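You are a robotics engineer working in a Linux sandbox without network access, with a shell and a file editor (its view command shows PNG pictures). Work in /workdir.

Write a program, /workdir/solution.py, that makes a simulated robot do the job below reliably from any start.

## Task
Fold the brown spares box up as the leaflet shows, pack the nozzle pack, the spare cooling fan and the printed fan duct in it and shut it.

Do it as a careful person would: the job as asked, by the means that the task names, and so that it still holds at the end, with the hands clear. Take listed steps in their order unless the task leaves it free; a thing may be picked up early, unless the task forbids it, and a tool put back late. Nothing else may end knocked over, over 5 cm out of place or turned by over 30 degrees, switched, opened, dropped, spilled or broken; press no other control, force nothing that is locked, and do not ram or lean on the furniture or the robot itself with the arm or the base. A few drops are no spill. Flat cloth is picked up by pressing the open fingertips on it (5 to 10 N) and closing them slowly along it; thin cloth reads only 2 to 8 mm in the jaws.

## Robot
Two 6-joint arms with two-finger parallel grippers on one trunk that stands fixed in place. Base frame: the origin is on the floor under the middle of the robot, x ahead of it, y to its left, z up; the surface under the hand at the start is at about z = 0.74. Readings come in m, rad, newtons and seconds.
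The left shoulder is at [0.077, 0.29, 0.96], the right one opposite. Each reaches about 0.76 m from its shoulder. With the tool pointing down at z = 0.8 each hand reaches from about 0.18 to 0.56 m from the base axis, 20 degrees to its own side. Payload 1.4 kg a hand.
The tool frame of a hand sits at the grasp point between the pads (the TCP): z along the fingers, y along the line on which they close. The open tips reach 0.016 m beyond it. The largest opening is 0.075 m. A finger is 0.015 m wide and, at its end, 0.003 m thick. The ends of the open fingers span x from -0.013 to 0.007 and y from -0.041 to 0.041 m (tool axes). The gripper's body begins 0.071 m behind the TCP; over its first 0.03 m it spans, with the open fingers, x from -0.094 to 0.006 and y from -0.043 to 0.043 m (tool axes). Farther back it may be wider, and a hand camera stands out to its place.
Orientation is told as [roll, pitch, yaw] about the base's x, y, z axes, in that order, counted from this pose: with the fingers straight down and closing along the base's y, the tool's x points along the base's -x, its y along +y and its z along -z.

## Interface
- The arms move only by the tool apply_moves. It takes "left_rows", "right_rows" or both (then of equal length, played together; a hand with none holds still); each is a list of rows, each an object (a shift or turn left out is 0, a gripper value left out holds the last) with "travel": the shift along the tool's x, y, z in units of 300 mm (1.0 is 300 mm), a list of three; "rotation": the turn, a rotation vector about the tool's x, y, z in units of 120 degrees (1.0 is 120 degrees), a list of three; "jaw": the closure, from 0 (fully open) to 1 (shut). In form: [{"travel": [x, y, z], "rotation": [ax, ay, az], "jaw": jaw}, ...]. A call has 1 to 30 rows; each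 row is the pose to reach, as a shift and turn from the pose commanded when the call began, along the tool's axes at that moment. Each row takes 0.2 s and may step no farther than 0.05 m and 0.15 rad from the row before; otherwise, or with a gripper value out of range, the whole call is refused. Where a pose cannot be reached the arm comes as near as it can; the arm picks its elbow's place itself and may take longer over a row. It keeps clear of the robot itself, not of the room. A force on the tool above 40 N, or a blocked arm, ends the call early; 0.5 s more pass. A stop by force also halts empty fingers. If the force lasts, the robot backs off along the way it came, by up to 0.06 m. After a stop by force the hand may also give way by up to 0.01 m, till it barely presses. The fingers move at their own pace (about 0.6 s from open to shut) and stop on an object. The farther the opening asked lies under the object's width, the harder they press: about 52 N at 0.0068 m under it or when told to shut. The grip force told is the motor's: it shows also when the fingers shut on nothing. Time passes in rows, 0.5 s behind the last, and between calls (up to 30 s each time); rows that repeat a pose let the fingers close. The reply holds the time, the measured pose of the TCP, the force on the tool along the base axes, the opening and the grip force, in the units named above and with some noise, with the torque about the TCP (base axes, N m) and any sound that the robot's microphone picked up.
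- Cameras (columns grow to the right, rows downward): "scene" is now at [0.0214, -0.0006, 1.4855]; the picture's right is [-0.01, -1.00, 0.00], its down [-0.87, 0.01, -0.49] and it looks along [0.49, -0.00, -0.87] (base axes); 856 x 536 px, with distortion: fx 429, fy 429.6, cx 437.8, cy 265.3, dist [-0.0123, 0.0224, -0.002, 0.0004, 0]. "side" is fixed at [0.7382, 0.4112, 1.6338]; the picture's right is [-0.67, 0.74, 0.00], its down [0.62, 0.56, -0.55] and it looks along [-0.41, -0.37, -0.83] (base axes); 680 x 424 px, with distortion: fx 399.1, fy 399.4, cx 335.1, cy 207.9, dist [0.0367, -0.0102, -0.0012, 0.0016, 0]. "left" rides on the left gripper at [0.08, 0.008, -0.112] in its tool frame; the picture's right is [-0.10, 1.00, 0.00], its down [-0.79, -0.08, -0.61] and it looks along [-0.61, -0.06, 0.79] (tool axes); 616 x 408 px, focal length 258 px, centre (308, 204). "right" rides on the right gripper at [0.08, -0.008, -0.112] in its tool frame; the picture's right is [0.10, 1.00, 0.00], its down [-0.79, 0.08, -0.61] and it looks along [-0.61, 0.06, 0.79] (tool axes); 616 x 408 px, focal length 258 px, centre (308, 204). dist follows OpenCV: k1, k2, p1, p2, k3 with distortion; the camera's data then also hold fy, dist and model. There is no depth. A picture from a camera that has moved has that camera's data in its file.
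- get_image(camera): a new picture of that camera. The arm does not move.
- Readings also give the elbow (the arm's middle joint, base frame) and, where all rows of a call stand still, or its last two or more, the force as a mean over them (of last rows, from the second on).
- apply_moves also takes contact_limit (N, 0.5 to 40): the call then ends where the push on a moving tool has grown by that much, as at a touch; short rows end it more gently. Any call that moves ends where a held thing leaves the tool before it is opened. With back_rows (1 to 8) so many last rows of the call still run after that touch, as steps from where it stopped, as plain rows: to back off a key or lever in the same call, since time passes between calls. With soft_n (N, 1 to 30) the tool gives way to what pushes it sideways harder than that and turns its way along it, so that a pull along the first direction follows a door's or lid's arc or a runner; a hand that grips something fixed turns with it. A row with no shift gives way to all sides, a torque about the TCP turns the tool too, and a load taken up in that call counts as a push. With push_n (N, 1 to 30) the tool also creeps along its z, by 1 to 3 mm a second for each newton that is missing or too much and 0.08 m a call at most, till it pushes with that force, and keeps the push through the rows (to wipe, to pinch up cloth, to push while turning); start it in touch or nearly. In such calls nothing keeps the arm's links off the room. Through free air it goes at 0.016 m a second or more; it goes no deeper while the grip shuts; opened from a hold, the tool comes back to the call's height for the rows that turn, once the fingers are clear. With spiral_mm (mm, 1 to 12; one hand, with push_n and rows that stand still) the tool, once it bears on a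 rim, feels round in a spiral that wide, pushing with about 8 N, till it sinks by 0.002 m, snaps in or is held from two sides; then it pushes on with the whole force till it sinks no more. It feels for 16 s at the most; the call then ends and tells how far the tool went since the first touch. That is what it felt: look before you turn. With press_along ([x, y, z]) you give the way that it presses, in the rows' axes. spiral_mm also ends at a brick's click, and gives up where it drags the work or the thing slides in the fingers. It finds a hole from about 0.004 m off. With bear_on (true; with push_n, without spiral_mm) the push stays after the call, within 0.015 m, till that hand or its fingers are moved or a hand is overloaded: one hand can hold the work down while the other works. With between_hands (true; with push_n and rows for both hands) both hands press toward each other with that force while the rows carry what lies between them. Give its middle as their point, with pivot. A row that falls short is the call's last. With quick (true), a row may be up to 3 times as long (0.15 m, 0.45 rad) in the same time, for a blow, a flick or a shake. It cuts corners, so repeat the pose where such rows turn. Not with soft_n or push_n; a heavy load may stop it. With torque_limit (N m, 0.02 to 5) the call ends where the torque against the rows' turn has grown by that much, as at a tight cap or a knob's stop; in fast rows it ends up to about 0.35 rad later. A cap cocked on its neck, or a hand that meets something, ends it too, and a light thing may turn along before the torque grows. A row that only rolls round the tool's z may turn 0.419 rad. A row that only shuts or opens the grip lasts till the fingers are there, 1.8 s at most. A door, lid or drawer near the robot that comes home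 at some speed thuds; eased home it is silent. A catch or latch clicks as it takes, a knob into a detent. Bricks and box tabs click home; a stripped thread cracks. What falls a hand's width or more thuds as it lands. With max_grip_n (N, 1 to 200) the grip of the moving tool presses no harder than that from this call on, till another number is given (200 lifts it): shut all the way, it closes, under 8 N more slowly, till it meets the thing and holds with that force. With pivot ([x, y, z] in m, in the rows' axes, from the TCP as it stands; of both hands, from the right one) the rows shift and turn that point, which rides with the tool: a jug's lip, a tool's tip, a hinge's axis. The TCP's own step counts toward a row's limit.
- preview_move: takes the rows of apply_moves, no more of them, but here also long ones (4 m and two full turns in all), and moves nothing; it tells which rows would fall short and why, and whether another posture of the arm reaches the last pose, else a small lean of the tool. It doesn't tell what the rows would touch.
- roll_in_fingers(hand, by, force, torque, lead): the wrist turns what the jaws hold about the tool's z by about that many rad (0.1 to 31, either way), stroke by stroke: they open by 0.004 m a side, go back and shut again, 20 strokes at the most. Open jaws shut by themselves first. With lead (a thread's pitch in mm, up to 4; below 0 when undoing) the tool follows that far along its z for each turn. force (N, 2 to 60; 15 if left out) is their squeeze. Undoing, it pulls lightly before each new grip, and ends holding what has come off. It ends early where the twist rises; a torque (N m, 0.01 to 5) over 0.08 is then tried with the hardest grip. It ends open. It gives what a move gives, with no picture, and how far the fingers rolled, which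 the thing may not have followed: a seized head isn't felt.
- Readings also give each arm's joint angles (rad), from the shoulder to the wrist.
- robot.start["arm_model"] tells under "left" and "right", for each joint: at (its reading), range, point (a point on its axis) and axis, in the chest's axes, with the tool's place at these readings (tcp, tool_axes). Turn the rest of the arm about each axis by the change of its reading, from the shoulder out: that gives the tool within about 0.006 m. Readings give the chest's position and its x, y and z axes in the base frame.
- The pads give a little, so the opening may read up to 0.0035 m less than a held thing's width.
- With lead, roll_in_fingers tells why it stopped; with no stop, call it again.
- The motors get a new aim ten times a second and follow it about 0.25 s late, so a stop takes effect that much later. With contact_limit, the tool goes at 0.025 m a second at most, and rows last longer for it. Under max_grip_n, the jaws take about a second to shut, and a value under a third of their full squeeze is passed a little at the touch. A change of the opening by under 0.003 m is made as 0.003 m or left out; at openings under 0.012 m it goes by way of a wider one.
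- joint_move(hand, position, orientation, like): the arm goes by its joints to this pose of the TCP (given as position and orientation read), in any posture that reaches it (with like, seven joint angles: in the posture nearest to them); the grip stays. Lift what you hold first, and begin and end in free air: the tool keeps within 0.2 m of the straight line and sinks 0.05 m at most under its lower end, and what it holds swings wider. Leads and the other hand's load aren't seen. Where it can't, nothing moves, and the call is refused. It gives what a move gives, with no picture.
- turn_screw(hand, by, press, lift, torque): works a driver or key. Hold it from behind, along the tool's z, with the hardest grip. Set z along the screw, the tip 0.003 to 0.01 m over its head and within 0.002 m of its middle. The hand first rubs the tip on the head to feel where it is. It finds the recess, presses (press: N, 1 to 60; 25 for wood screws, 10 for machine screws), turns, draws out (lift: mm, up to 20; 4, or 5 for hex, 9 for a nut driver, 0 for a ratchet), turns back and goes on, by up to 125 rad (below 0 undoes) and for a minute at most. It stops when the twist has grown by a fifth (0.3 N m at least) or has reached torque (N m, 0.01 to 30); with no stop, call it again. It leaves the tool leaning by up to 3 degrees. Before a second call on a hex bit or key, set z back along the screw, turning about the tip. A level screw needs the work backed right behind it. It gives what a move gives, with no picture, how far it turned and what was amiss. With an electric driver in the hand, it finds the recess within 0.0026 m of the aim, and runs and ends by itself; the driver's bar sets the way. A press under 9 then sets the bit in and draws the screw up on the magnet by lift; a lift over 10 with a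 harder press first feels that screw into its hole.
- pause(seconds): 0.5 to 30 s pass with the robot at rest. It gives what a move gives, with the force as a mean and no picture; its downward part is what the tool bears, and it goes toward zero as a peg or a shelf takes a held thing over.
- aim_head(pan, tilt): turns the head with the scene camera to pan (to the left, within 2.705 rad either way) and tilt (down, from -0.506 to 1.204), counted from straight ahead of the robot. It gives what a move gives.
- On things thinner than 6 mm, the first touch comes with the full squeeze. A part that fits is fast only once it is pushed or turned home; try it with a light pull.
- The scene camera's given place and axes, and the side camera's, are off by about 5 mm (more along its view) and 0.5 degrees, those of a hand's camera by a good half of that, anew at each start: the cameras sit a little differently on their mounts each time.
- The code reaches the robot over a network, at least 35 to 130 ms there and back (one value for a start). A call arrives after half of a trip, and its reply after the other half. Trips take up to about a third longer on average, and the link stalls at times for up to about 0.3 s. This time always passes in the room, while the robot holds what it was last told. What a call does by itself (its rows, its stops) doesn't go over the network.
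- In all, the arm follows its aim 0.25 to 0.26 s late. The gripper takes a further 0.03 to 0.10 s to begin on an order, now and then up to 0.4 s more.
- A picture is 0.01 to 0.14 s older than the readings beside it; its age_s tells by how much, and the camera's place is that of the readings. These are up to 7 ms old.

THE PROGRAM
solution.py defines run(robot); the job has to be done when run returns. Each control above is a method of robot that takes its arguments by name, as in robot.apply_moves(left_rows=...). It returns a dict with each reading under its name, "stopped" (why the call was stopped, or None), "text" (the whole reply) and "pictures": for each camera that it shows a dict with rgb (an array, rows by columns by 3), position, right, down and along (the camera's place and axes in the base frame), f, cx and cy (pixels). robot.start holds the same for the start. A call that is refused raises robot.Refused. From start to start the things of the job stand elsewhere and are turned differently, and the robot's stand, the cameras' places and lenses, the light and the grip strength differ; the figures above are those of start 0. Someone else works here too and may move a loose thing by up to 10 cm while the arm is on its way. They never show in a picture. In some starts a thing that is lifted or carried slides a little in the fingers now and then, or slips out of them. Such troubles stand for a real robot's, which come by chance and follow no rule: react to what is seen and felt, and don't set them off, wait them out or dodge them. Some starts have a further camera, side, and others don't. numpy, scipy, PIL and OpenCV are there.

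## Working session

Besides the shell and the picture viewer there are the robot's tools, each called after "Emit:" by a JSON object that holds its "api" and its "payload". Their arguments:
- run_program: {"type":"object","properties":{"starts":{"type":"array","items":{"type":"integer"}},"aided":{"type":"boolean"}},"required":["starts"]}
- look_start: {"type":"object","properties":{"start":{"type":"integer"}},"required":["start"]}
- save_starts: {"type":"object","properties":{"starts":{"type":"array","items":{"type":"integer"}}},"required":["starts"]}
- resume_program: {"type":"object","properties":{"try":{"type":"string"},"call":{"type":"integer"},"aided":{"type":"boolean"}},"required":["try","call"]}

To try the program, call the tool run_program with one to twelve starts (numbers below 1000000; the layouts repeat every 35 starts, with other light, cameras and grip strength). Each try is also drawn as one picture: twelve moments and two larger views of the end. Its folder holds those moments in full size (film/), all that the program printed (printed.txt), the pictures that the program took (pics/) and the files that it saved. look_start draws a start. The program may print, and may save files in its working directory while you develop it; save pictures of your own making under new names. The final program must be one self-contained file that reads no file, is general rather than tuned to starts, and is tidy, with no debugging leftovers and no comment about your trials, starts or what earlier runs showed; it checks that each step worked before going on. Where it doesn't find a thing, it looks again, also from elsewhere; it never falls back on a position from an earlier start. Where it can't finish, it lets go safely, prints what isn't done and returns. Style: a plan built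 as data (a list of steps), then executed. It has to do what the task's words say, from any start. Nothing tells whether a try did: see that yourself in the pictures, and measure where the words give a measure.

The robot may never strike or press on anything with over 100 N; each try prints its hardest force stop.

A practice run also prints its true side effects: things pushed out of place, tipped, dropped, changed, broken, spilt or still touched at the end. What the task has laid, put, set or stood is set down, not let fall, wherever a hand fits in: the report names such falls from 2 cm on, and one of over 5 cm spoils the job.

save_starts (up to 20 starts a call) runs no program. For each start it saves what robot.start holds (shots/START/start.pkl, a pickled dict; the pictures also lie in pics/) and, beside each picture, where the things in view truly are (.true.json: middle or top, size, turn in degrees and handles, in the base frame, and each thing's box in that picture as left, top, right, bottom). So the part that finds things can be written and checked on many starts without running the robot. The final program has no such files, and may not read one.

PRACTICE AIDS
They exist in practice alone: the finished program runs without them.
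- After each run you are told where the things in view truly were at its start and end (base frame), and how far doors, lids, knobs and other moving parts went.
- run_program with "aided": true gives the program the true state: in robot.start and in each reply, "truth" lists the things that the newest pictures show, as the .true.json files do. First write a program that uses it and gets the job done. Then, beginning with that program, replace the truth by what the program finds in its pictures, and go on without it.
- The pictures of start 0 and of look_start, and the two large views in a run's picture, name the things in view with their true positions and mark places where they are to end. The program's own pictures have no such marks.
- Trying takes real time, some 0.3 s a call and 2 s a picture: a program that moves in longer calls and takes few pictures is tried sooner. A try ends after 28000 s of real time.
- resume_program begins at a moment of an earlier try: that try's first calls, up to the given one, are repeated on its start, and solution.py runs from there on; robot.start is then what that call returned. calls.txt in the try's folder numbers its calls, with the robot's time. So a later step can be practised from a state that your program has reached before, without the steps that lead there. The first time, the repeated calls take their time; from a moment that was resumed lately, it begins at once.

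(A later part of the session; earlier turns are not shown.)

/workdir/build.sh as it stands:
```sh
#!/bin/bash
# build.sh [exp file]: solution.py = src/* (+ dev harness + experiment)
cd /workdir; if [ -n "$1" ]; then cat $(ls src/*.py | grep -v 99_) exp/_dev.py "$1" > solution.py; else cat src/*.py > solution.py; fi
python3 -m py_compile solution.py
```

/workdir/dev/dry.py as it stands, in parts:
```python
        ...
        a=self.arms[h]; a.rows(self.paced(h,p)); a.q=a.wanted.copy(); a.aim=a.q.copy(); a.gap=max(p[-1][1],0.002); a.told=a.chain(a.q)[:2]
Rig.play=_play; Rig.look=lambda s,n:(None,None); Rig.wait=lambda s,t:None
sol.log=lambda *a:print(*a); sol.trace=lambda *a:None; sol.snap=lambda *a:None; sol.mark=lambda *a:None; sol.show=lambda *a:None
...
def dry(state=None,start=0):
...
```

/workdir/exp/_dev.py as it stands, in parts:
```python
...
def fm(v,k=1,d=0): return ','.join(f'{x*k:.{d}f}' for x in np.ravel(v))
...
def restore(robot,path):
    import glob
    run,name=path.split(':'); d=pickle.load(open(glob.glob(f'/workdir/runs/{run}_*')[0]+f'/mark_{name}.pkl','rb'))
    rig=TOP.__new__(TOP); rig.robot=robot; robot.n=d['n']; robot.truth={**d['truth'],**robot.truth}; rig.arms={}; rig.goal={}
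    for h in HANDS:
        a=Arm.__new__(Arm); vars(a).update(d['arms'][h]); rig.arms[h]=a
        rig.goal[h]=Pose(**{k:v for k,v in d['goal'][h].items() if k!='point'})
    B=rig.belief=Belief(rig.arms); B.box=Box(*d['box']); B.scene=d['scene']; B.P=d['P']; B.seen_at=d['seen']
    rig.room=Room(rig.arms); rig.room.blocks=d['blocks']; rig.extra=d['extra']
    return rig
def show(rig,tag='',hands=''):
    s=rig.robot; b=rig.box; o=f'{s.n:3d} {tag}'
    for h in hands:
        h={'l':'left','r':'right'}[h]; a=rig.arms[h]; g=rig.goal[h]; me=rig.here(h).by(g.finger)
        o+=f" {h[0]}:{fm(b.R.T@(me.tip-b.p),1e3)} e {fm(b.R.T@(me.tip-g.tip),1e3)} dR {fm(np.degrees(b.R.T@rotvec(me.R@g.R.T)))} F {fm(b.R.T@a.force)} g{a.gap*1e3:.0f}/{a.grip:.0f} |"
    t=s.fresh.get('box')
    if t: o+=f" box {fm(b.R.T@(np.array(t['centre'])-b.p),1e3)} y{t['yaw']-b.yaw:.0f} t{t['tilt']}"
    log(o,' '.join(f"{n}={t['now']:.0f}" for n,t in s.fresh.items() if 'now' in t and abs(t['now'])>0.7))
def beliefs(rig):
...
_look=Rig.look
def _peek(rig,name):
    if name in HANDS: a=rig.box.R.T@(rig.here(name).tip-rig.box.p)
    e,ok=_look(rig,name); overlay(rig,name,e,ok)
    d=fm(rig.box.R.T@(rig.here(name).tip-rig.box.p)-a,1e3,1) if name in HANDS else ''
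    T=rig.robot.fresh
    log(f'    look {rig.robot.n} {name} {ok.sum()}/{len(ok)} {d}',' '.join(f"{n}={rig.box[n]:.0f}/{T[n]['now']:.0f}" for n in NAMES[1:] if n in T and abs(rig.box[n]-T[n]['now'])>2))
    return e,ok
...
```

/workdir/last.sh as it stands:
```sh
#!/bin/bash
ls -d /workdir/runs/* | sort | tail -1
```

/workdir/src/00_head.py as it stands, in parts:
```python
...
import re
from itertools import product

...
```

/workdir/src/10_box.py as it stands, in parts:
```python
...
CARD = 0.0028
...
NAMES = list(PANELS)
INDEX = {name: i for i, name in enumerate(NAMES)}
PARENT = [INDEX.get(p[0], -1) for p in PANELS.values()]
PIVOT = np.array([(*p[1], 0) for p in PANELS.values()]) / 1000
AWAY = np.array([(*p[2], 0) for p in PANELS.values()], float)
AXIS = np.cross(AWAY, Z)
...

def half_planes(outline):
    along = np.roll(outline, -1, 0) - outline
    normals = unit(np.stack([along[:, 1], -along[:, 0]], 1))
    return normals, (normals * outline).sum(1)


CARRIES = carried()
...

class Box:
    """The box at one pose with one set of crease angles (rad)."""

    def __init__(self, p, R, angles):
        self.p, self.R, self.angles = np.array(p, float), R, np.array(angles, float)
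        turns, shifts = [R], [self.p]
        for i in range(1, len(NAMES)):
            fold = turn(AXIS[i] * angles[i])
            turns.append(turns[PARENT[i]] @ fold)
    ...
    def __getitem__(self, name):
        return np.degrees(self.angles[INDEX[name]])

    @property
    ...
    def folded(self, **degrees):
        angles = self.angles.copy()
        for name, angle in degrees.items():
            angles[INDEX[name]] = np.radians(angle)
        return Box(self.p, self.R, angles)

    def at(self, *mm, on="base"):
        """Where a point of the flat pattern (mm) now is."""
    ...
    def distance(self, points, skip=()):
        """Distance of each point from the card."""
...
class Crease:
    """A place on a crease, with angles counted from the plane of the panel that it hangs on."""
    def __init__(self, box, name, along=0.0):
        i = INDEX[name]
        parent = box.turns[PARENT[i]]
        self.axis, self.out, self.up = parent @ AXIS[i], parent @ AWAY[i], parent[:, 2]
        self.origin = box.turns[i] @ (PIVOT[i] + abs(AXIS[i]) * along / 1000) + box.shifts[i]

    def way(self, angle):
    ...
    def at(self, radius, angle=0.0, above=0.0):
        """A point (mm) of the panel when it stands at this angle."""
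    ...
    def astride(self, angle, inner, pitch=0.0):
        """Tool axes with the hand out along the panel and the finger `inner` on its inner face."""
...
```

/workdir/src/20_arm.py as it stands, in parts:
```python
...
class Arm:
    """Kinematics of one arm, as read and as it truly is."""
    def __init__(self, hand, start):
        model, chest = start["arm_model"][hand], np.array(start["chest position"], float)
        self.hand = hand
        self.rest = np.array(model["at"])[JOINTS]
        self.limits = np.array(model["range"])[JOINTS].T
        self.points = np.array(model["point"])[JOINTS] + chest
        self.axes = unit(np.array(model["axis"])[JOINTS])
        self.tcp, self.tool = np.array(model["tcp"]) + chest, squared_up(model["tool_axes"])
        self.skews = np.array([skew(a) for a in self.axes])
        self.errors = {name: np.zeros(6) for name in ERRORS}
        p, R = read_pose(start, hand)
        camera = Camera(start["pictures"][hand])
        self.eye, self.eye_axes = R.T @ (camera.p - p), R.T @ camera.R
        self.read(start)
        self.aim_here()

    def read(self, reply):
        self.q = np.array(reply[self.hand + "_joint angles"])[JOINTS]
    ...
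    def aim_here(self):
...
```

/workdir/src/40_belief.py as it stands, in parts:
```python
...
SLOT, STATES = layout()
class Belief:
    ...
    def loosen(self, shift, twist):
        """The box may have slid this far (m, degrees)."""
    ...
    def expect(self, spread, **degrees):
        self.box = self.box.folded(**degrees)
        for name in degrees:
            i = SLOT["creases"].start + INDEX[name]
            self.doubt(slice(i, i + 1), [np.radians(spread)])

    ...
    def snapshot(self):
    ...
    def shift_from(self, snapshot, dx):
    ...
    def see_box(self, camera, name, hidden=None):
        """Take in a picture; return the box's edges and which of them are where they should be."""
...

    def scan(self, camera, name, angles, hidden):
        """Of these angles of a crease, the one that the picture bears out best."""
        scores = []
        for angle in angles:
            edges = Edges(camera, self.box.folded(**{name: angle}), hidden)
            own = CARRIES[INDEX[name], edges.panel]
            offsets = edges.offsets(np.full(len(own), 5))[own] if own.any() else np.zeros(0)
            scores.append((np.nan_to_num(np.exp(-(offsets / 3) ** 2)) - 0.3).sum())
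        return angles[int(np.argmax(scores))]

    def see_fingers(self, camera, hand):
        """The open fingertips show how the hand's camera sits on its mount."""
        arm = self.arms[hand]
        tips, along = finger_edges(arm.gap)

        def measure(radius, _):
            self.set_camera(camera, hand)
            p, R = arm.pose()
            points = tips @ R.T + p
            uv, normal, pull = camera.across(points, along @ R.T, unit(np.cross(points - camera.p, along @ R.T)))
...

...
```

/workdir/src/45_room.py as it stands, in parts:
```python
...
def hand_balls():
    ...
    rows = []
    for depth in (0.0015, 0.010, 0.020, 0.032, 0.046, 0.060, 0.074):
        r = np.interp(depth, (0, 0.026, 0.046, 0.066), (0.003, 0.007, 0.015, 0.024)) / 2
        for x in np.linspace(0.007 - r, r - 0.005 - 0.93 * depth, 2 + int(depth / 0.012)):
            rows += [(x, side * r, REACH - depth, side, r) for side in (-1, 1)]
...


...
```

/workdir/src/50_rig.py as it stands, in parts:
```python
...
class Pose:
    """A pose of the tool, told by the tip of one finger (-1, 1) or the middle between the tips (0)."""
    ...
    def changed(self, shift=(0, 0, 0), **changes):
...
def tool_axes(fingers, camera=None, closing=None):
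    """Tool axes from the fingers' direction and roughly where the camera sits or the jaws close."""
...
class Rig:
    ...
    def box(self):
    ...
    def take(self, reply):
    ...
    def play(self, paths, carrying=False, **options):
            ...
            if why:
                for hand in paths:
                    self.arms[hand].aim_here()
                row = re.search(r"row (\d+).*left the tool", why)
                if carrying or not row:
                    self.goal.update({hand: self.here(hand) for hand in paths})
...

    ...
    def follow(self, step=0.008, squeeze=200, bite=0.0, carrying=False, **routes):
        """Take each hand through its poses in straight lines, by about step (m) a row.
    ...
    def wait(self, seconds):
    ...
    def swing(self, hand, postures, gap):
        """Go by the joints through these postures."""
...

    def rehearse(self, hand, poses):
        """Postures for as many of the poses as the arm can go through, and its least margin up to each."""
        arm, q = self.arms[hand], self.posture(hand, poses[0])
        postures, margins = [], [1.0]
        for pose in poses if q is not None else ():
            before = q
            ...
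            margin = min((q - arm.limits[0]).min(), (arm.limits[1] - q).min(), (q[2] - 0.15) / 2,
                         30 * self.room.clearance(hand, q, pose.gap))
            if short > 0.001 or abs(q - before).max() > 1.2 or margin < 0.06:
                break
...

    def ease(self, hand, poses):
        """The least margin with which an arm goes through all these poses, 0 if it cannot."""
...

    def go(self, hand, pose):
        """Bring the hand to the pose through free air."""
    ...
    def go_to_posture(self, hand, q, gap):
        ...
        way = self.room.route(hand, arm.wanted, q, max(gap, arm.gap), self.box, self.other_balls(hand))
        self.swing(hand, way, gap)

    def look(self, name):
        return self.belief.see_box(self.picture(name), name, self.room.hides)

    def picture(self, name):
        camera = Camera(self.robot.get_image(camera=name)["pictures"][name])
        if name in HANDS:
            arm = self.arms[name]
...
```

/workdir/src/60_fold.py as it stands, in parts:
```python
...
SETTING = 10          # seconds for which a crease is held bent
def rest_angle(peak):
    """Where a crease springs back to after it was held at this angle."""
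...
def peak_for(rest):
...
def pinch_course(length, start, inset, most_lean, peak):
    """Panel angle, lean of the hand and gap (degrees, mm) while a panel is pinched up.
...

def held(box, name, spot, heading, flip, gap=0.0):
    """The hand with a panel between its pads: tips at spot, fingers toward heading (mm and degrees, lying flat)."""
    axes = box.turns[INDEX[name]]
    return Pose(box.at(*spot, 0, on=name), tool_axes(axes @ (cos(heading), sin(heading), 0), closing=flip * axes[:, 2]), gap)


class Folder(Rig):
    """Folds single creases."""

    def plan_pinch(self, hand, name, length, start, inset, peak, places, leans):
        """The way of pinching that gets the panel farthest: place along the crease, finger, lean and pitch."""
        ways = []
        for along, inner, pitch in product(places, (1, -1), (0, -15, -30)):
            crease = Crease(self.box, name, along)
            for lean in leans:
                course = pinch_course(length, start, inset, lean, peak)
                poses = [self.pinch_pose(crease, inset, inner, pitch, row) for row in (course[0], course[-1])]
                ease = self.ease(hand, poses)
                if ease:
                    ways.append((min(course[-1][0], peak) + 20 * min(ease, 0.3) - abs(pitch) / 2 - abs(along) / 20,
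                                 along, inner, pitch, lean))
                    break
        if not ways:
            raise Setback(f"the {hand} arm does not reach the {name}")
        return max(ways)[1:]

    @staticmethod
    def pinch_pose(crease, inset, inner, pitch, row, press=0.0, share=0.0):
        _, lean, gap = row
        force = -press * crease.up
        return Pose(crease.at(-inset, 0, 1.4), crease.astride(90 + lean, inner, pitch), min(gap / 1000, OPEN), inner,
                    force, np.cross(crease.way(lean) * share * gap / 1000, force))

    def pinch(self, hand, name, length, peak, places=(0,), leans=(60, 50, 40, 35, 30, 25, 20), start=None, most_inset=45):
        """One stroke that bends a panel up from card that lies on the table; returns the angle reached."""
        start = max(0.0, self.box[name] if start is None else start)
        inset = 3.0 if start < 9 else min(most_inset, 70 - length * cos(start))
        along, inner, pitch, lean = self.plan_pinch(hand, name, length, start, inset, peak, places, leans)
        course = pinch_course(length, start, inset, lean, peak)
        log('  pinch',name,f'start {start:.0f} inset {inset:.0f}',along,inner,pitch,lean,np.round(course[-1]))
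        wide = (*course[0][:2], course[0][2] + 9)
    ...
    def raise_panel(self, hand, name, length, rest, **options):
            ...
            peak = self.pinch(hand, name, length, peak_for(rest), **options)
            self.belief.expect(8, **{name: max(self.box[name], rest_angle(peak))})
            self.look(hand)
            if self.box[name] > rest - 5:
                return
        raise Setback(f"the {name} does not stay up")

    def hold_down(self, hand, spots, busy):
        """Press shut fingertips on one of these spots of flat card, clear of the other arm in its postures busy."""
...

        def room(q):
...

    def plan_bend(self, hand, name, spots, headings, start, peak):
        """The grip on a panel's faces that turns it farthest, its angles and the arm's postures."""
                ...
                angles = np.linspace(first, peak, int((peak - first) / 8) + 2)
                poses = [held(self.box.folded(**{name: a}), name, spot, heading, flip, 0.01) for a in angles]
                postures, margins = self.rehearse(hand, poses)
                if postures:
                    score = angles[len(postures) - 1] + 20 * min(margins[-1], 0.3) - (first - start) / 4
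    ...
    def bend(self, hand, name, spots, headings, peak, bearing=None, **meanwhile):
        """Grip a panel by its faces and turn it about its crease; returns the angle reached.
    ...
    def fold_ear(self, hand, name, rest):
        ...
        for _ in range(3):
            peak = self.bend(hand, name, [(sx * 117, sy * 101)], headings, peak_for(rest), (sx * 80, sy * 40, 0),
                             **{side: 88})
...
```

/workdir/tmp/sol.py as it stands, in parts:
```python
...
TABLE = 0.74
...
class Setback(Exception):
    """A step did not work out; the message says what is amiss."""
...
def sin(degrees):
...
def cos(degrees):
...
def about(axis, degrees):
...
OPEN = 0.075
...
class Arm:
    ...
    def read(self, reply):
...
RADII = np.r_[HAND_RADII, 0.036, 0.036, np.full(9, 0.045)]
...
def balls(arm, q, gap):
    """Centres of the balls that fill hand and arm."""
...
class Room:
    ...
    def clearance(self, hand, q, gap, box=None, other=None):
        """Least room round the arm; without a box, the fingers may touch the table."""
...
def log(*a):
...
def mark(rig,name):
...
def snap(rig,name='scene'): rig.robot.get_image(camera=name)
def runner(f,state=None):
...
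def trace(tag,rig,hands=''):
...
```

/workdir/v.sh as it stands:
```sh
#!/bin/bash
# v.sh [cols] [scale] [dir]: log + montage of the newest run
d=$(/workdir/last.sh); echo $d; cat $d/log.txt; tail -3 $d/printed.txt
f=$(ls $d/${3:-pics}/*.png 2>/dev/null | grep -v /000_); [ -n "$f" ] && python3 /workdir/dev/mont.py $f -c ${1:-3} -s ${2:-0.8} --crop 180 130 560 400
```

```bash
cd /workdir
python3 - <<'E'
p='src/50_rig.py'; s=open(p).read()
s=s.replace('''    def rehearse(self, hand, poses):
        """Postures for as many of the poses as the arm can go through, and its least margin up to each."""
''','''    def rehearse(self, hand, poses, touching=NAMES):
        """Postures for as many of the poses as the arm can go through, and its least margin up to each.

        The hand may touch the panels named in touching, and those that lie flat.
        """
''')
s=s.replace('''        postures, margins = [], [1.0]
''','''        postures, margins, touching = [], [1.0], [*touching, *self.box.flat()]
''')
s=s.replace('''                         30 * self.room.clearance(hand, q, pose.gap))
''','''                         30 * self.room.clearance(hand, q, pose.gap),
                         0.06 + 40 * (self.box.distance(balls(arm, q, pose.gap), touching) - RADII).min())
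''')
s=s.replace("def ease(self, hand, poses):","def ease(self, hand, poses, touching=NAMES):").replace("margins = self.rehearse(hand, poses)\n        return","margins = self.rehearse(hand, poses, touching)\n        return")
open(p,'w').write(s)
p='src/10_box.py'; s=open(p).read()
s=s.replace('''def half_planes''','''def moved_by(name):
    return [other for other, moved in zip(NAMES, CARRIES[INDEX[name]]) if moved]


def half_planes''')
s=s.replace('''        return np.degrees(self.angles[INDEX[name]])
''','''        return self["top"] + self["inner"] if name == "roll" else np.degrees(self.angles[INDEX[name]])
''')
s=s.replace('''        for name, angle in degrees.items():
            angles[INDEX[name]]''','''        for name, angle in creases(degrees).items():
            angles[INDEX[name]]''')
s=s.replace('''class Box:''','''def creases(degrees):
    """The roll stands for the two creases beside the wall's top, which bend alike."""
    halves = {"top": degrees["roll"] / 2, "inner": degrees["roll"] / 2} if "roll" in degrees else {}
    return {**halves, **{name: angle for name, angle in degrees.items() if name != "roll"}}


class Box:''')
s=s.replace('''        i = INDEX[name]
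        parent = box.turns[PARENT[i]]
        self.axis, self.out, self.up = parent @ AXIS[i], parent @ AWAY[i], parent[:, 2]
        self.origin = box.turns[i] @ (PIVOT[i] + abs(AXIS[i]) * along / 1000) + box.shifts[i]
''','''        i = INDEX.get(name, INDEX["top"])
        parent = box.turns[PARENT[i]]
        self.axis, self.out, self.up = parent @ AXIS[i], parent @ AWAY[i], parent[:, 2]
        self.origin = box.turns[i] @ (PIVOT[i] + abs(AXIS[i]) * along / 1000) + box.shifts[i]
        if name == "roll":
            self.origin = self.origin + self.way(box["top"]) * 0.0033
''')
open(p,'w').write(s)
p='src/40_belief.py'; s=open(p).read()
s=s.replace("        for name in degrees:\n","        for name in creases(degrees):\n")
open(p,'w').write(s)

p='src/60_fold.py'; s=open(p).read()
a=s.index("def held("); b=s.index("    def plan_bend(")
s=s[:a]+'''def held(box, name, spot, heading, flip, gap=0.0):
    """The hand with a panel between its pads: tips at spot, fingers toward heading (mm and degrees, lying flat)."""
    axes = box.turns[INDEX[name]]
    R = tool_axes(axes @ (cos(heading), sin(heading), 0), closing=flip * axes[:, 2])
    return Pose(box.at(*spot, 0, on=name) + 0.006 * R[:, 0], R, gap)


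class Folder(Rig):
    """Folds single creases."""

    def plan_pinch(self, hand, name, length, start, insets, peak, places, leans):
        """The way of pinching that gets the panel farthest: inset, place along the crease, finger, pitch, lean."""
        ways, touching = [], moved_by(name if name in NAMES else "top")
        for inset, along, inner, pitch in product(insets, places, (1, -1), (0, -15, -30)):
            crease = Crease(self.box, name, along)
            for lean in leans:
                course = pinch_course(length, start, inset, lean, peak)
                rows = course[0], course[len(course) // 2], course[-1]
                ease = self.ease(hand, [self.pinch_pose(crease, inset, inner, pitch, row) for row in rows], touching)
                if ease:
                    score = min(course[-1][0], peak) + 20 * min(ease, 0.3) - abs(pitch) / 2 - abs(along) / 20
                    ways.append((score - abs(inset - insets[0]) / 3, inset, along, inner, pitch, lean))
                    break
        if not ways:
            raise Setback(f"the {hand} arm does not reach the {name}")
        return max(ways)[1:]

    @staticmethod
    def pinch_pose(crease, inset, inner, pitch, row, press=0.0, share=0.0):
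        _, lean, gap = row
        force = -press * crease.up
        return Pose(crease.at(-inset, 0, 1.4), crease.astride(90 + lean, inner, pitch), min(gap / 1000, OPEN), inner,
                    force, np.cross(crease.way(lean) * share * gap / 1000, force))

    def pinch(self, hand, name, length, peak, insets, places=(0,), leans=(60, 50, 45, 40, 35, 30, 25, 20), height=0):
        """One stroke that bends a panel up from card that lies on the table; returns the angle reached."""
        start = max(0.0, self.box[name])
        inset, along, inner, pitch, lean = self.plan_pinch(hand, name, length, start, insets, peak, places, leans)
        course = pinch_course(length, start, inset, lean, peak)
        log('  pinch',name,f'start {start:.0f} inset {inset:.0f}',along,inner,pitch,lean,np.round(course[-1]))
        wide = (*course[0][:2], course[0][2] + 9)

        def pose(row, *load):
            return self.pinch_pose(crease, inset, inner, pitch, row, *load)

        crease = Crease(self.box, name, along)
        over = crease.up * (max(length * sin(start), height) + 22) / 1000
        self.go(hand, pose(wide).changed(over))
        self.look(hand)
        crease = Crease(self.box, name, along)
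        flat = 0.2 * (start < 9)
        self.follow(0.005, **{hand: [pose(wide).changed(over), pose(wide).changed(0.003 * crease.up),
                                     pose(wide).changed(-0.001 * crease.up), pose(wide, 22, 1.5 * flat)]})
        self.follow(0.002, 10, 0.006, **{hand: [pose(course[0], 22, flat)] * 3})
        trace('bite',self,hand)
        self.follow(0.006, 10, 0.005, **{hand: [pose(row, 22) for row in course[2:-1:3] + course[-1:]]})
        trace('bent',self,hand)
        self.wait(SETTING)
        rest, lean = rest_angle(course[-1][0]), course[-1][1]
        loose = (rest, 0.4 * lean, min(74, inset + max(length * cos(rest), 0) + 14))
        self.follow(**{hand: [pose((0, lean, course[-1][2] + 6), 15), pose(loose, 12), pose(loose),
                              pose(loose).changed(crease.up * (length + 15 + height) / 1000)]})
        trace('off',self,hand)
        self.belief.loosen(0.006, 2)
        return course[-1][0]

    def raise_panel(self, hand, name, length, rest, most_inset=45, **options):
        for _ in range(6):
            start = max(0.0, self.box[name])
            inset = 3.0 if start < 9 else min(most_inset, 70 - length * cos(start))
            insets = [inset] + [inset - less for less in (8, 16) if inset - less > 2]
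            peak = self.pinch(hand, name, length, peak_for(rest) + 10, insets, **options)
            self.belief.expect(8, **{name: max(self.box[name], rest_angle(peak - 8))})
            self.look(hand)
            if self.box[name] > rest - 6:
                return
        raise Setback(f"the {name} does not stay up")

'''+s[b:]
s=s.replace("[(sx * 117, sy * 101)]","[(sx * 117, sy * 106)]")
open(p,'w').write(s)
E
cat > exp/e3.py <<'E'
def main(rig):
    rig.raise_panel('left','roll',50,92,38,places=(0,-13,13,-25,25)); snap(rig); mark(rig,'roll')
    rig.pinch('left','front',55,96,[14],places=(0,-20,20),leans=(45,40,35),height=50)
    rig.belief.expect(8,front=52); rig.look('left'); snap(rig); mark(rig,'front')
run=runner(main,'030:ears')
E
./build.sh exp/e3.py; cat > tmp/t.py <<'E'
sys_path=__import__('sys').path; sys_path.insert(0,'dev')
from dry import *
rig=dry(sys.argv[1]); t=time.time(); sol.main(rig); print(time.time()-t)
E
python3 tmp/t.py 030:ears
```

```text
  pinch roll start 0 inset 3 -25 1 0 35 [38. 33. 52.]
  pinch roll start 16 inset 22 -13 1 -15 60 [98. 59. 50.]
  pinch roll start 53 inset 38 -13 1 0 60 [155.  30.  20.]
  pinch front start 0 inset 14 0 1 0 45 [56. 43. 63.]
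6.28762674331665
```

```bash
cd /workdir && python3 - <<'E'
p='src/60_fold.py'; s=open(p).read()
s=s.replace('''rest, most_inset=45, **options):''','''rest, inside=(3, 45), **options):''')
s=s.replace('''inset = 3.0 if start < 9 else min(most_inset, 70 - length * cos(start))
            insets = [inset] + [inset - less for less in (8, 16) if inset - less > 2]''','''inset = inside[0] if start < 9 else np.clip(70 - length * cos(start), *inside)
            insets = [inset] + [inset - less for less in (8, 16) if inset - less > inside[0]]''')
open(p,'w').write(s)
E
cat > exp/e3.py <<'E'
def main(rig):
    rig.raise_panel('left','roll',50,92,(3,38),places=(0,-13,13,-25,25)); snap(rig); mark(rig,'roll')
    rig.raise_panel('left','front',55,51,(12,26),places=(0,-20,20),height=50); snap(rig); mark(rig,'front')
run=runner(main,'030:ears')
E
./build.sh exp/e3.py; python3 tmp/t.py 030:ears
```

```text
  pinch roll start 0 inset 3 -25 1 0 35 [38. 33. 52.]
  pinch roll start 16 inset 22 -13 1 -15 60 [98. 59. 50.]
  pinch roll start 53 inset 38 -13 1 0 60 [155.  30.  20.]
  pinch front start 0 inset 12 -20 1 0 60 [72. 59. 59.]
  pinch front start 37 inset 26 0 1 0 60 [99. 38. 48.]
6.527344226837158
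```

Emit:
{"api": "resume_program", "payload": {"try": "030_start0", "call": 174, "aided": true}}

```text
start 0: the program ran to its end; ended at 661 s after 50 calls; force stops 0; side effects: none; picture: runs/031_start0/film.png
truly, at the start (base frame, m): brown spares box middle [0.389, 0.134, 0.741], turned -5.0 degrees; nozzle pack middle [0.34, -0.228, 0.758], turned 111.0 degrees; brown spares box inside top [0.389, 0.136, 0.743], turned -5.0 degrees; spare cooling fan middle [0.499, -0.167, 0.759], turned 111.0 degrees; printed fan duct middle [0.42, -0.198, 0.759], turned 111.0 degrees; spares order board middle [0.424, -0.196, 0.744], turned 111.0 degrees; brown spares box left side middle [0.278, 0.144, 0.741], turned to -0.0 degrees (shut 90.0, open 0.0); brown spares box left front ear middle [0.27, 0.049, 0.741], turned to -0.0 degrees (shut 90.0, open 0.0); brown spares box left back ear middle [0.286, 0.237, 0.741], turned to 0.0 degrees (shut 90.0, open 0.0); brown spares box front wall middle [0.381, 0.041, 0.741], turned to -0.0 degrees (shut 90.0, open 0.0); brown spares box back wall middle [0.397, 0.228, 0.741], turned to -0.0 degrees (shut 90.0, open 0.0); brown spares box inner wall middle [0.376, -0.014, 0.741], turned to 0.0 degrees (shut 90.0, open 0.0); brown spares box wall top middle [0.379, 0.013, 0.741], turned to -0.0 degrees (shut 90.0, open 0.0); brown spares box left lid wing middle [0.305, 0.327, 0.741], turned to 0.0 degrees (shut 90.0, open 0.0); brown spares box right side middle [0.5, 0.125, 0.741], turned to -0.0 degrees (shut 90.0, open 0.0); brown spares box lid middle [0.404, 0.316, 0.741], turned to -0.0 degrees (shut 90.0, open 0.0)
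truly, at the end (base frame, m): brown spares box middle [0.423, 0.13, 0.742], turned -13.0 degrees; nozzle pack middle [0.34, -0.228, 0.758], turned 111.0 degrees; brown spares box inside top [0.423, 0.132, 0.743], turned -13.0 degrees; spare cooling fan middle [0.499, -0.167, 0.759], turned 111.0 degrees; printed fan duct middle [0.42, -0.198, 0.759], turned 111.0 degrees; brown spares box inner wall middle [0.391, -0.005, 0.761], turned to 53.1 degrees (shut 90.0, open 0.0); brown spares box wall top middle [0.395, 0.012, 0.742], turned to 0.9 degrees (shut 90.0, open 0.0); brown spares box front wall middle [0.401, 0.039, 0.742], turned to 0.0 degrees (shut 90.0, open 0.0); brown spares box left front ear middle [0.349, 0.081, 0.769], turned to 91.3 degrees (shut 90.0, open 0.0); brown spares box right front ear middle [0.465, 0.052, 0.768], turned to 87.8 degrees (shut 90.0, open 0.0); brown spares box left side middle [0.336, 0.151, 0.766], turned to 83.7 degrees (shut 90.0, open 0.0); brown spares box right side middle [0.508, 0.11, 0.766], turned to 85.7 degrees (shut 90.0, open 0.0); brown spares box left back ear middle [0.377, 0.208, 0.769], turned to 90.7 degrees (shut 90.0, open 0.0); brown spares box right back ear middle [0.497, 0.182, 0.768], turned to 85.7 degrees (shut 90.0, open 0.0); spares order board middle [0.424, -0.196, 0.744], turned 111.0 degrees; brown spares box back wall middle [0.444, 0.222, 0.742], turned to -0.0 degrees (shut 90.0, open 0.0)
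truly, parts that move: brown spares box left side turns from 90 (shut) to 0 (open) degrees: -0 at the start, -0 to 88.6 on the way, 83.7 at the end; brown spares box left front ear turns from 90 (shut) to 0 (open) degrees: -0 at the start, -0 to 153.1 on the way, 91.3 at the end; brown spares box left back ear turns from 90 (shut) to 0 (open) degrees: 0 at the start, -0.1 to 152.9 on the way, 90.7 at the end; brown spares box front wall turns from 90 (shut) to 0 (open) degrees: -0 at the start, -0.1 to 0.5 on the way, 0 at the end; brown spares box back wall turns from 90 (shut) to 0 (open) degrees: -0 at the start, -0.8 to 0.4 on the way, -0 at the end; brown spares box inner wall turns from 90 (shut) to 0 (open) degrees: 0 at the start, 0 to 96.2 on the way, 53.1 at the end; brown spares box wall top turns from 90 (shut) to 0 (open) degrees: -0 at the start, -3.1 to 12.2 on the way, 0.9 at the end; brown spares box left lid wing turns from 90 (shut) to 0 (open) degrees: 0 at the start, 0 to 0 on the way, 0 at the end
```

```bash
cd /workdir && ./v.sh 3 .7 ov
```

```text
/workdir/runs/031_start0
  pinch roll start 0 inset 3 -25 1 0 35 [38. 33. 52.]
    look 176 left 124/185 1.1,3.3,0.6 sideL=80/84 fearL=88/90 fearR=90/88 bearL=94/91
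178 bite l:-27,-120,3 e -2,-2,2 dR 0,0,1 F -2,1,21 g54/8 | box 0,-1,1 y-0 t0 fearL=90 fearR=88 sideL=84 sideR=86 bearL=91 bearR=86
    >> 179 stopped in row 9 (left hand): the held thing left the tool; the commanded pose is now the measured one
180 bent l:-26,-125,3 e -1,-7,2 dR 0,-0,-1 F -3,-2,27 g47/0 | box 2,-1,1 y-0 t0 inner=6 fearL=90 fearR=90 sideL=84 sideR=87 bearL=91 bearR=86
182 off l:-24,-114,59 e 1,5,-7 dR 1,-1,-0 F 4,-2,-1 g64/0 | box 2,0,1 y-0 t0 inner=6 fearL=90 fearR=88 sideL=84 sideR=86 bearL=91 bearR=86
    look 183 left 115/162 -2.5,-3.7,0.0 sideL=80/84 fearL=88/90 fearR=90/88 bearL=94/91 top=4/-0 inner=3/6
  pinch roll start 7 inset 3 -25 1 0 30 [37. 29. 52.]
    look 185 left 127/184 -1.1,0.3,1.1 sideL=80/84 fearR=90/88 bearL=94/91
187 bite l:-25,-112,3 e -0,6,1 dR 2,-1,-0 F 0,-4,24 g59/9 | box -0,-0,1 y-1 t0 inner=6 fearL=90 fearR=88 sideL=84 sideR=86 bearL=91 bearR=86
188 bent l:-25,-121,4 e 0,-2,2 dR 1,-0,-0 F -2,-2,23 g51/7 | box -0,-0,1 y-1 t0 inner=27 top=12 fearL=90 fearR=86 sideL=84 sideR=86 bearL=91 bearR=86
190 off l:-25,-115,59 e -0,3,-7 dR 1,-1,-0 F 4,-2,-1 g64/0 | box -0,-0,1 y-1 t0 inner=11 fearL=90 fearR=88 sideL=84 sideR=86 bearL=91 bearR=86
    look 191 left 118/163 3.0,1.7,-0.2 sideL=80/84 fearR=90/88 bearL=94/91 top=5/0 inner=6/11
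  pinch roll start 12 inset 21 -13 1 -15 60 [92. 59. 52.]
    look 193 left 123/155 -3.5,-2.9,0.3 sideL=80/84 fearR=90/88 bearL=94/91 top=4/0 inner=7/11
195 bite l:-10,-98,2 e 3,2,0 dR 0,-1,-0 F -1,-3,25 g74/11 | box 2,1,1 y-1 t0 inner=2 fearL=90 fearR=88 sideL=84 sideR=86 bearL=91 bearR=86
196 bent l:-10,-96,6 e 3,5,4 dR -1,0,0 F -0,-0,26 g46/0 | box 2,1,1 y0 t0 fearL=90 inner=16 fearR=88 sideL=84 sideR=86 bearL=91 bearR=86
198 off l:-11,-97,60 e 2,3,-6 dR 1,-1,-0 F 1,-1,-2 g65/0 | box 2,1,1 y0 t0 inner=16 fearL=90 fearR=88 sideL=84 sideR=86 bearL=91 bearR=86
    look 199 left 95/130 1.2,2.0,0.7 sideL=80/84 fearR=90/88 bearL=94/91 top=7/0 inner=11/16
  pinch roll start 18 inset 22 -13 1 -15 60 [158.  60.   9.]
    look 201 left 118/148 -1.7,0.1,-0.1 sideL=80/84 fearR=90/88 bearL=94/91 top=3/0 inner=14/16
203 bite l:-10,-99,2 e 3,0,0 dR -0,-0,-0 F 1,-0,25 g66/6 | box 0,0,1 y0 t0 top=-2 inner=1 fearL=90 fearR=88 sideL=84 sideR=86 bearL=91 bearR=86
204 bent l:-7,-97,7 e 6,2,6 dR 0,-1,-0 F -2,1,27 g2/0 | box 1,-1,1 y0 t0 fearL=90 inner=10 fearR=88 sideL=84 sideR=86 bearL=91 bearR=86
206 off l:-11,-93,60 e 2,6,-7 dR 1,-1,-0 F 0,0,-2 g36/0 | box 1,-1,1 y0 t0 fearL=90 inner=10 fearR=88 sideL=84 sideR=86 bearL=91 bearR=86
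    look 207 left 124/242 4.2,0.0,-0.7 sideL=80/84 fearR=90/88 bearL=94/91 top=32/0 inner=35/10
  pinch roll start 67 inset 38 -25 1 0 25 [153.  25.  22.]
    look 209 left 147/325 -3.2,1.5,0.3 sideL=80/84 fearR=90/88 bearL=94/91 top=30/0 inner=37/10
211 bite l:-22,-76,2 e 3,7,-1 dR 2,-1,-0 F 0,-2,25 g60/0 | box 1,-0,1 y0 t0 inner=10 fearL=91 fearR=88 sideL=84 sideR=86 bearL=91 bearR=86
212 bent l:-21,-79,3 e 4,4,-0 dR 1,-1,-0 F 1,-0,25 g16/0 | box 2,-2,1 y0 t0 fearL=95 inner=11 fearR=88 sideL=84 sideR=86 bearL=91 bearR=86
214 off l:-24,-77,60 e 1,6,-8 dR 2,-1,-0 F 2,-1,-1 g52/0 | box 2,-2,1 y0 t0 fearL=91 inner=11 fearR=88 sideL=83 sideR=86 bearL=91 bearR=86
    look 215 left 162/194 1.2,1.3,0.7 sideL=80/83 fearL=89/91 fearR=90/88 bearL=93/91 inner=14/11
  pinch roll start 12 inset 21 -13 1 -15 60 [92. 58. 52.]
    look 217 left 121/151 -1.4,0.6,0.3 sideL=80/83 fearL=89/91 fearR=90/88 bearL=93/91 top=-2/0 inner=13/11
219 bite l:-12,-96,2 e 1,4,1 dR 2,-1,-1 F -2,-3,26 g74/11 | box 1,1,1 y0 t0 inner=11 fearL=91 fearR=88 sideL=83 sideR=86 bearL=91 bearR=86
220 bent l:-8,-98,5 e 5,2,4 dR -1,-2,-1 F 0,-0,24 g46/0 | box -1,3,1 y1 t0 inner=96 top=5 fearL=91 fearR=88 sideL=84 sideR=86 bearL=91 bearR=86
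222 off l:-12,-96,60 e 1,4,-7 dR 1,-1,-0 F -0,-0,-0 g63/0 | box -1,2,1 y1 t0 inner=53 top=1 fearL=91 fearR=88 sideL=84 sideR=86 bearL=91 bearR=86
    look 223 left 133/171 0.0,-2.0,1.5 sideL=80/84 fearL=89/91 fearR=90/88 bearL=93/91 top=17/1 inner=37/53
EXC Setback('the roll does not stay up') raise_panel:1092 < main:1263
223 end l:-11,-98,61 e 3,3,-5 dR 1,-1,-0 F -0,-0,-0 g63/0 | r:22,-620,238 e 3,1,-1 dR 0,-0,1 F -0,-0,0 g75/0 | box 0,1,1 y0 t0 inner=53 top=1 fearL=91 fearR=88 sideL=84 sideR=86 bearL=91 bearR=86
```

```bash
cd /workdir
python3 - <<'E'
p='src/10_box.py'; s=open(p).read()
s=s.replace('''            self.origin = self.origin + self.way(box["top"]) * 0.0033''','''            self.origin = self.origin + self.out * 0.0067 * cos(box["top"])''')
open(p,'w').write(s)

p='src/40_belief.py'; s=open(p).read()
a=s.index("    def scan("); b=s.index("    def see_fingers(")
s=s[:a]+'''    def see_best(self, camera, name, guesses, hidden):
        """Take in a picture under that one of several guesses which it bears out best."""
        start, P, results = self.snapshot(), self.P, []
        for guess in guesses:
            self.shift_from(start, np.zeros(STATES))
            self.P = P.copy()
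            guess()
            edges, fits = self.see_box(camera, name, hidden)
            results.append((fits.sum() - 0.5 * (~fits).sum(), self.snapshot(), self.P, edges, fits))
        _, best, self.P, edges, fits = max(results, key=lambda result: result[0])
        self.shift_from(best, np.zeros(STATES))
        return edges, fits

'''+s[b:]
open(p,'w').write(s)

p='src/50_rig.py'; s=open(p).read()
s=s.replace('''    def look(self, name):
        return self.belief.see_box(self.picture(name), name, self.room.hides)
''','''    def look(self, name, guesses=(lambda: None,)):
        return self.belief.see_best(self.picture(name), name, guesses, self.room.hides)

    def gauge(self, hand, name, low, high):
        """Look how far a crease stands, which is somewhere from low to high."""
        angles = np.linspace(high, low, int((high - low) / 18) + 2)
        self.look(hand, [partial(self.belief.expect, 8, **{name: angle}) for angle in angles])
        return self.box[name]
''')
s=s.replace('''                    self.arms[hand].aim_here()
''','''                    self.arms[hand].aim_here()
                    self.arms[hand].adrift = True
''')
s=s.replace('''        self.swing(hand, way, gap)
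''','''        self.swing(hand, way, gap)
        if arm.adrift:
            p, R = arm.aim_pose
            angles = Rotation.from_matrix(R @ np.diag([-1.0, 1.0, -1.0])).as_euler("xyz")
            self.take(self.robot.joint_move(hand=hand, position=p.tolist(), orientation=angles.tolist(),
                                            like=np.insert(arm.aim, 2, 0).tolist()))
            arm.adrift = False
''')
open(p,'w').write(s)
p='src/20_arm.py'; s=open(p).read()
s=s.replace('''        self.read(start)
        self.aim_here()
''','''        self.read(start)
        self.aim_here()
        self.adrift = False          # a stop leaves the commanded pose known only roughly
''')
open(p,'w').write(s)
p='src/00_head.py'; s=open(p).read()
s=s.replace("from itertools import product","from functools import partial\nfrom itertools import product")
open(p,'w').write(s)

p='src/60_fold.py'; s=open(p).read()
s=s.replace("np.clip(70 - length * cos(start), *inside)","np.clip(63 - length * cos(start), *inside)")
s=s.replace("course[0][2] + 9)","course[0][2] + 12)")
s=s.replace('''            self.belief.expect(8, **{name: max(self.box[name], rest_angle(peak - 8))})
            self.look(hand)
            if self.box[name] > rest - 6:''','''            if self.gauge(hand, name, start, max(start, rest_angle(peak - 8))) > rest - 6:''')
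s=s.replace('''            peak = self.bend(hand''','''            start = self.box[name]
            peak = self.bend(hand''')
s=s.replace('''            self.belief.expect(8, **{name: max(self.box[name], rest_angle(peak))})
            self.belief.expect(4, **{side: self.box[side]})
            self.look(hand)
            if self.box[name] > rest - 7:''','''            self.belief.expect(2, **{side: self.box[side]})
            if self.gauge(hand, name, start, max(start, rest_angle(peak))) > rest - 7:''')
open(p,'w').write(s)

p='exp/_dev.py'; s=open(p).read()
s=s.replace("def _peek(rig,name):","def _peek(rig,name,*g):").replace("e,ok=_look(rig,name)","e,ok=_look(rig,name,*g)")
s=s.replace("a=Arm.__new__(Arm); vars(a)","a=Arm.__new__(Arm); a.adrift=False; vars(a)")
s=s.replace('''abs(rig.box[n]-T[n]['now'])>2))''','''abs(rig.box[n]-T[n]['now'])>3.5))''')
# only print creases that changed
s=s.replace('''    log(o,' '.join(f"{n}={t['now']:.0f}" for n,t in s.fresh.items() if 'now' in t and abs(t['now'])>0.7))''','''    ch=[(n,t['now']) for n,t in s.fresh.items() if 'now' in t and abs(t['now']-SHOWN.get(n,0))>1.5]; SHOWN.update(ch)
    log(o,' '.join(f"{n}={v:.0f}" for n,v in ch))''')
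s=s.replace("def fm(","SHOWN={}\ndef fm(",1)
open(p,'w').write(s)
p='dev/dry.py'; s=open(p).read()
s=s.replace("Rig.look=lambda s,n:(None,None)","Rig.look=lambda s,n,g=(lambda:None,):(g[0](),None)")
open(p,'w').write(s)
E
sed -i "s/'roll',50,92,(3,38)/'roll',46.8,92,(3,41)/" exp/e3.py
./build.sh exp/e3.py; python3 tmp/t.py 030:ears
```

```text
  pinch roll start 0 inset 3 -25 1 0 30 [34. 29. 49.]
  pinch roll start 14 inset 18 0 1 -15 60 [92. 59. 48.]
  pinch roll start 49 inset 32 -25 1 0 60 [151.  30.  18.]
  pinch roll start 85 inset 41 -13 1 0 60 [163.  30.  17.]
  pinch front start 0 inset 12 -20 1 0 60 [72. 59. 59.]
  pinch front start 37 inset 19 0 1 0 60 [99. 43. 45.]
7.650777578353882
```

Emit:
{"api": "resume_program", "payload": {"try": "030_start0", "call": 174, "aided": true}}

```text
start 0: the program ran to its end; ended at 529 s after 14 calls; force stops 1, the hardest at 41 N; side effects: spares box right front ear is still touched; spares box left front ear is still touched; picture: runs/032_start0/film.png
truly, at the start (base frame, m): brown spares box middle [0.389, 0.134, 0.741], turned -5.0 degrees; nozzle pack middle [0.34, -0.228, 0.758], turned 111.0 degrees; brown spares box inside top [0.389, 0.136, 0.743], turned -5.0 degrees; spare cooling fan middle [0.499, -0.167, 0.759], turned 111.0 degrees; printed fan duct middle [0.42, -0.198, 0.759], turned 111.0 degrees; spares order board middle [0.424, -0.196, 0.744], turned 111.0 degrees; brown spares box left side middle [0.278, 0.144, 0.741], turned to -0.0 degrees (shut 90.0, open 0.0); brown spares box left front ear middle [0.27, 0.049, 0.741], turned to -0.0 degrees (shut 90.0, open 0.0); brown spares box left back ear middle [0.286, 0.237, 0.741], turned to 0.0 degrees (shut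 90.0, open 0.0); brown spares box front wall middle [0.381, 0.041, 0.741], turned to -0.0 degrees (shut 90.0, open 0.0); brown spares box back wall middle [0.397, 0.228, 0.741], turned to -0.0 degrees (shut 90.0, open 0.0); brown spares box inner wall middle [0.376, -0.014, 0.741], turned to 0.0 degrees (shut 90.0, open 0.0); brown spares box wall top middle [0.379, 0.013, 0.741], turned to -0.0 degrees (shut 90.0, open 0.0); brown spares box left lid wing middle [0.305, 0.327, 0.741], turned to 0.0 degrees (shut 90.0, open 0.0); brown spares box right side middle [0.5, 0.125, 0.741], turned to -0.0 degrees (shut 90.0, open 0.0); brown spares box lid middle [0.404, 0.316, 0.741], turned to -0.0 degrees (shut 90.0, open 0.0)
truly, at the end (base frame, m): brown spares box middle [0.431, 0.138, 0.742], turned -17.0 degrees; nozzle pack middle [0.34, -0.228, 0.758], turned 111.0 degrees; brown spares box inside top [0.431, 0.14, 0.743], turned -17.0 degrees; spare cooling fan middle [0.499, -0.167, 0.759], turned 111.0 degrees; printed fan duct middle [0.42, -0.198, 0.759], turned 111.0 degrees; brown spares box inner wall middle [0.388, -0.003, 0.751], turned to 21.7 degrees (shut 90.0, open 0.0); brown spares box wall top middle [0.396, 0.022, 0.742], turned to -0.1 degrees (shut 90.0, open 0.0); brown spares box front wall middle [0.404, 0.048, 0.742], turned to 0.2 degrees (shut 90.0, open 0.0); brown spares box left front ear middle [0.354, 0.093, 0.769], turned to 90.3 degrees (shut 90.0, open 0.0); brown spares box right front ear middle [0.467, 0.059, 0.766], turned to 89.9 degrees (shut 90.0, open 0.0); brown spares box left side middle [0.346, 0.164, 0.766], turned to 83.6 degrees (shut 90.0, open 0.0); brown spares box right side middle [0.514, 0.113, 0.766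], turned to 89.7 degrees (shut 90.0, open 0.0); brown spares box left back ear middle [0.391, 0.219, 0.769], turned to 90.3 degrees (shut 90.0, open 0.0); brown spares box right back ear middle [0.507, 0.186, 0.766], turned to 85.5 degrees (shut 90.0, open 0.0); spares order board middle [0.424, -0.196, 0.744], turned 111.0 degrees; brown spares box back wall middle [0.458, 0.228, 0.742], turned to -0.0 degrees (shut 90.0, open 0.0)
truly, parts that move: brown spares box left side turns from 90 (shut) to 0 (open) degrees: -0 at the start, -0 to 83.9 on the way, 83.6 at the end; brown spares box left front ear turns from 90 (shut) to 0 (open) degrees: -0 at the start, -0 to 90.5 on the way, 90.3 at the end; brown spares box left back ear turns from 90 (shut) to 0 (open) degrees: 0 at the start, 0 to 90.8 on the way, 90.3 at the end; brown spares box front wall turns from 90 (shut) to 0 (open) degrees: -0 at the start, -0.1 to 0.2 on the way, 0.2 at the end; brown spares box back wall turns from 90 (shut) to 0 (open) degrees: -0 at the start, -0 to -0 on the way, -0 at the end; brown spares box inner wall turns from 90 (shut) to 0 (open) degrees: 0 at the start, 0 to 28.4 on the way, 21.7 at the end; brown spares box wall top turns from 90 (shut) to 0 (open) degrees: -0 at the start, -0.1 to 5.8 on the way, -0.1 at the end; brown spares box left lid wing turns from 90 (shut) to 0 (open) degrees: 0 at the start, 0 to 0 on the way, 0 at the end
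```

```bash
cd /workdir && ./v.sh 3 .7 ov
```

```text
/workdir/runs/032_start0
  pinch roll start 0 inset 3 -25 1 0 30 [34. 29. 49.]
    look 176 left 118/182 1.6,3.4,0.6 sideL=80/84
178 bite l:-28,-124,2 e -3,-2,1 dR -0,-0,0 F -1,-1,22 g51/10 | box 0,-2,1 y-0 t0 fearL=90 fearR=88 sideL=84 sideR=86 bearL=91 bearR=86
179 bent l:-28,-127,4 e -3,-6,3 dR -0,0,0 F 0,-2,22 g49/10 | box 0,-2,1 y-0 t0 inner=27 top=6
181 off l:-27,-125,62 e -2,-4,-1 dR -1,0,0 F -0,1,-1 g61/0 | box 0,-2,1 y-0 t0 inner=12 top=-0
    look 182 left 109/169 -0.6,2.1,0.4 top=5/-0 inner=6/12
  pinch roll start 12 inset 17 0 1 -15 60 [90. 60. 49.]
    look 184 left 102/130 -0.0,-2.5,1.0 top=3/-0
186 bite l:-0,-112,3 e -0,-4,2 dR 0,-0,-0 F -3,1,23 g62/13 | box -0,1,1 y-0 t0 
    >> 187 stops so far: 1, the hardest at 41 N stopped in row 13 (left hand): the force on the tool passed its limit at 41 N (the readings are from after the stop); the commanded pose is now the measured one
EXC Setback('a move ended early: stopped in row 13 (left hand): the force on the tool passed its limit at 41 N (the readings are from after the stop); the commanded pose is now the measured one') play:856 < follow:900 < pinch:1089 < raise_panel:1105 < main:1280
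187 end l:-2,-130,24 e 0,0,0 dR 0,0,0 F 2,-0,5 g43/0 | r:40,-617,238 e 3,1,-1 dR 0,-0,1 F 1,0,1 g75/0 | box 7,12,1 y-2 t0 inner=22 fearR=90 sideR=90
```

```bash
cd /workdir
python3 - <<'E'
p='src/45_room.py'; s=open(p).read()
s=s.replace("for depth in (0.0015, 0.010, 0.020, 0.032, 0.046, 0.060, 0.074):","for depth in (0.0015, 0.007, 0.013, 0.020, 0.027, 0.035, 0.044, 0.054, 0.064, 0.074):")
s=s.replace("2 + int(depth / 0.012)","2 + int(depth / 0.016)")
open(p,'w').write(s)
p='src/10_box.py'; s=open(p).read()
s=s.replace('''    return [other for other, moved in zip(NAMES, CARRIES[INDEX[name]]) if moved]''','''    return [other for other, moved in zip(NAMES, CARRIES[INDEX.get(name, INDEX["top"])]) if moved]''')
open(p,'w').write(s)
p='src/60_fold.py'; s=open(p).read()
s=s.replace('''    axes = box.turns[INDEX[name]]
''','''    name = "inner" if name == "roll" else name
    axes = box.turns[INDEX[name]]
''')
s=s.replace('moved_by(name if name in NAMES else "top")','moved_by(name)')
s=s.replace("rows = course[0], course[len(course) // 2], course[-1]","rows = course[:-1:8] + course[-1:]")
s=s.replace("postures, margins = self.rehearse(hand, poses)\n                if postures:","postures, margins = self.rehearse(hand, poses, moved_by(name))\n                if postures:")
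s=s.replace("name, spot, heading, flip, 0.01) for a in angles]","name, spot, heading, flip, CARD) for a in angles]")
a=s.index("    def hold_down("); b=s.index("    def plan_bend(")
open('dev/hold_down.py','w').write(s[a:b]) if a<b else None
s=s[:a]+s[b:] if a<b else s
open(p,'w').write(s)
E
grep -n "hold_down" src/60_fold.py | head -3
cat > exp/e3.py <<'E'
def main(rig):
    rig.room.blocks['board']=(np.array([.424,-.196,TABLE+.012]),about(Z,21),np.array([.145,.06,.018]))
    rig.raise_panel('left','roll',46.8,30,(3,41),places=(0,-15,15,-30,30)); mark(rig,'lift')
    for n in ('fearL','fearR','bearR','bearL'):
        rig.fold_ear('left',n,92)
    mark(rig,'ears')
    rig.bend('left','roll',[(x,-159) for x in (-9,9)],[90],155,(0,-112,0))
    rig.gauge('left','roll',30,92); snap(rig); mark(rig,'roll')
    rig.raise_panel('left','front',55,51,(12,26),places=(0,-20,20),height=50); snap(rig); mark(rig,'front')
run=runner(main,'028:R')
E
./build.sh exp/e3.py; python3 tmp/t.py 028:R
```

```text
  pinch roll start 0 inset 3 -15 1 0 60 [64. 58. 47.]
  bend fearL -117,-106,0,1 [  0. 155.]
  bend fearR 117,-106,180,1 [ -0. 155.]
  bend bearR 117,106,180,-1 [  0. 155.]
  bend bearL -117,106,0,-1 [ -0. 155.]Traceback (most recent call last):
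  File "<stdin>", line 17, in <module>
ValueError: substring not found
Traceback (most recent call last):
  File "/workdir/tmp/t.py", line 3, in <module>
    rig=dry(sys.argv[1]); t=time.time(); sol.main(rig); print(time.time()-t)
                                         ~~~~~~~~^^^^^
  File "/workdir/tmp/sol.py", line 1285, in main
    rig.bend('left','roll',[(x,-159) for x in (-9,9)],[90],155,(0,-112,0))
    ~~~~~~~~^^^^^^^^^^^^^^^^^^^^^^^^^^^^^^^^^^^^^^^^^^^^^^^^^^^^^^^^^^^^^^
  File "/workdir/tmp/sol.py", line 1132, in bend
    grip, angles, postures = self.plan_bend(hand, name, spots, headings, self.box[name], peak)
                             ~~~~~~~~~~~~~~^^^^^^^^^^^^^^^^^^^^^^^^^^^^^^^^^^^^^^^^^^^^^^^^^^^
  File "/workdir/tmp/sol.py", line 1116, in plan_bend
    poses = [held(self.box.folded(**{name: a}), name, spot, heading, flip, 0.01) for a in angles]
             ~~~~^^^^^^^^^^^^^^^^^^^^^^^^^^^^^^^^^^^^^^^^^^^^^^^^^^^^^^^^^^^^^^^
  File "/workdir/tmp/sol.py", line 1036, in held
    axes = box.turns[INDEX[name]]
                     ~~~~~^^^^^^
KeyError: 'roll'
```

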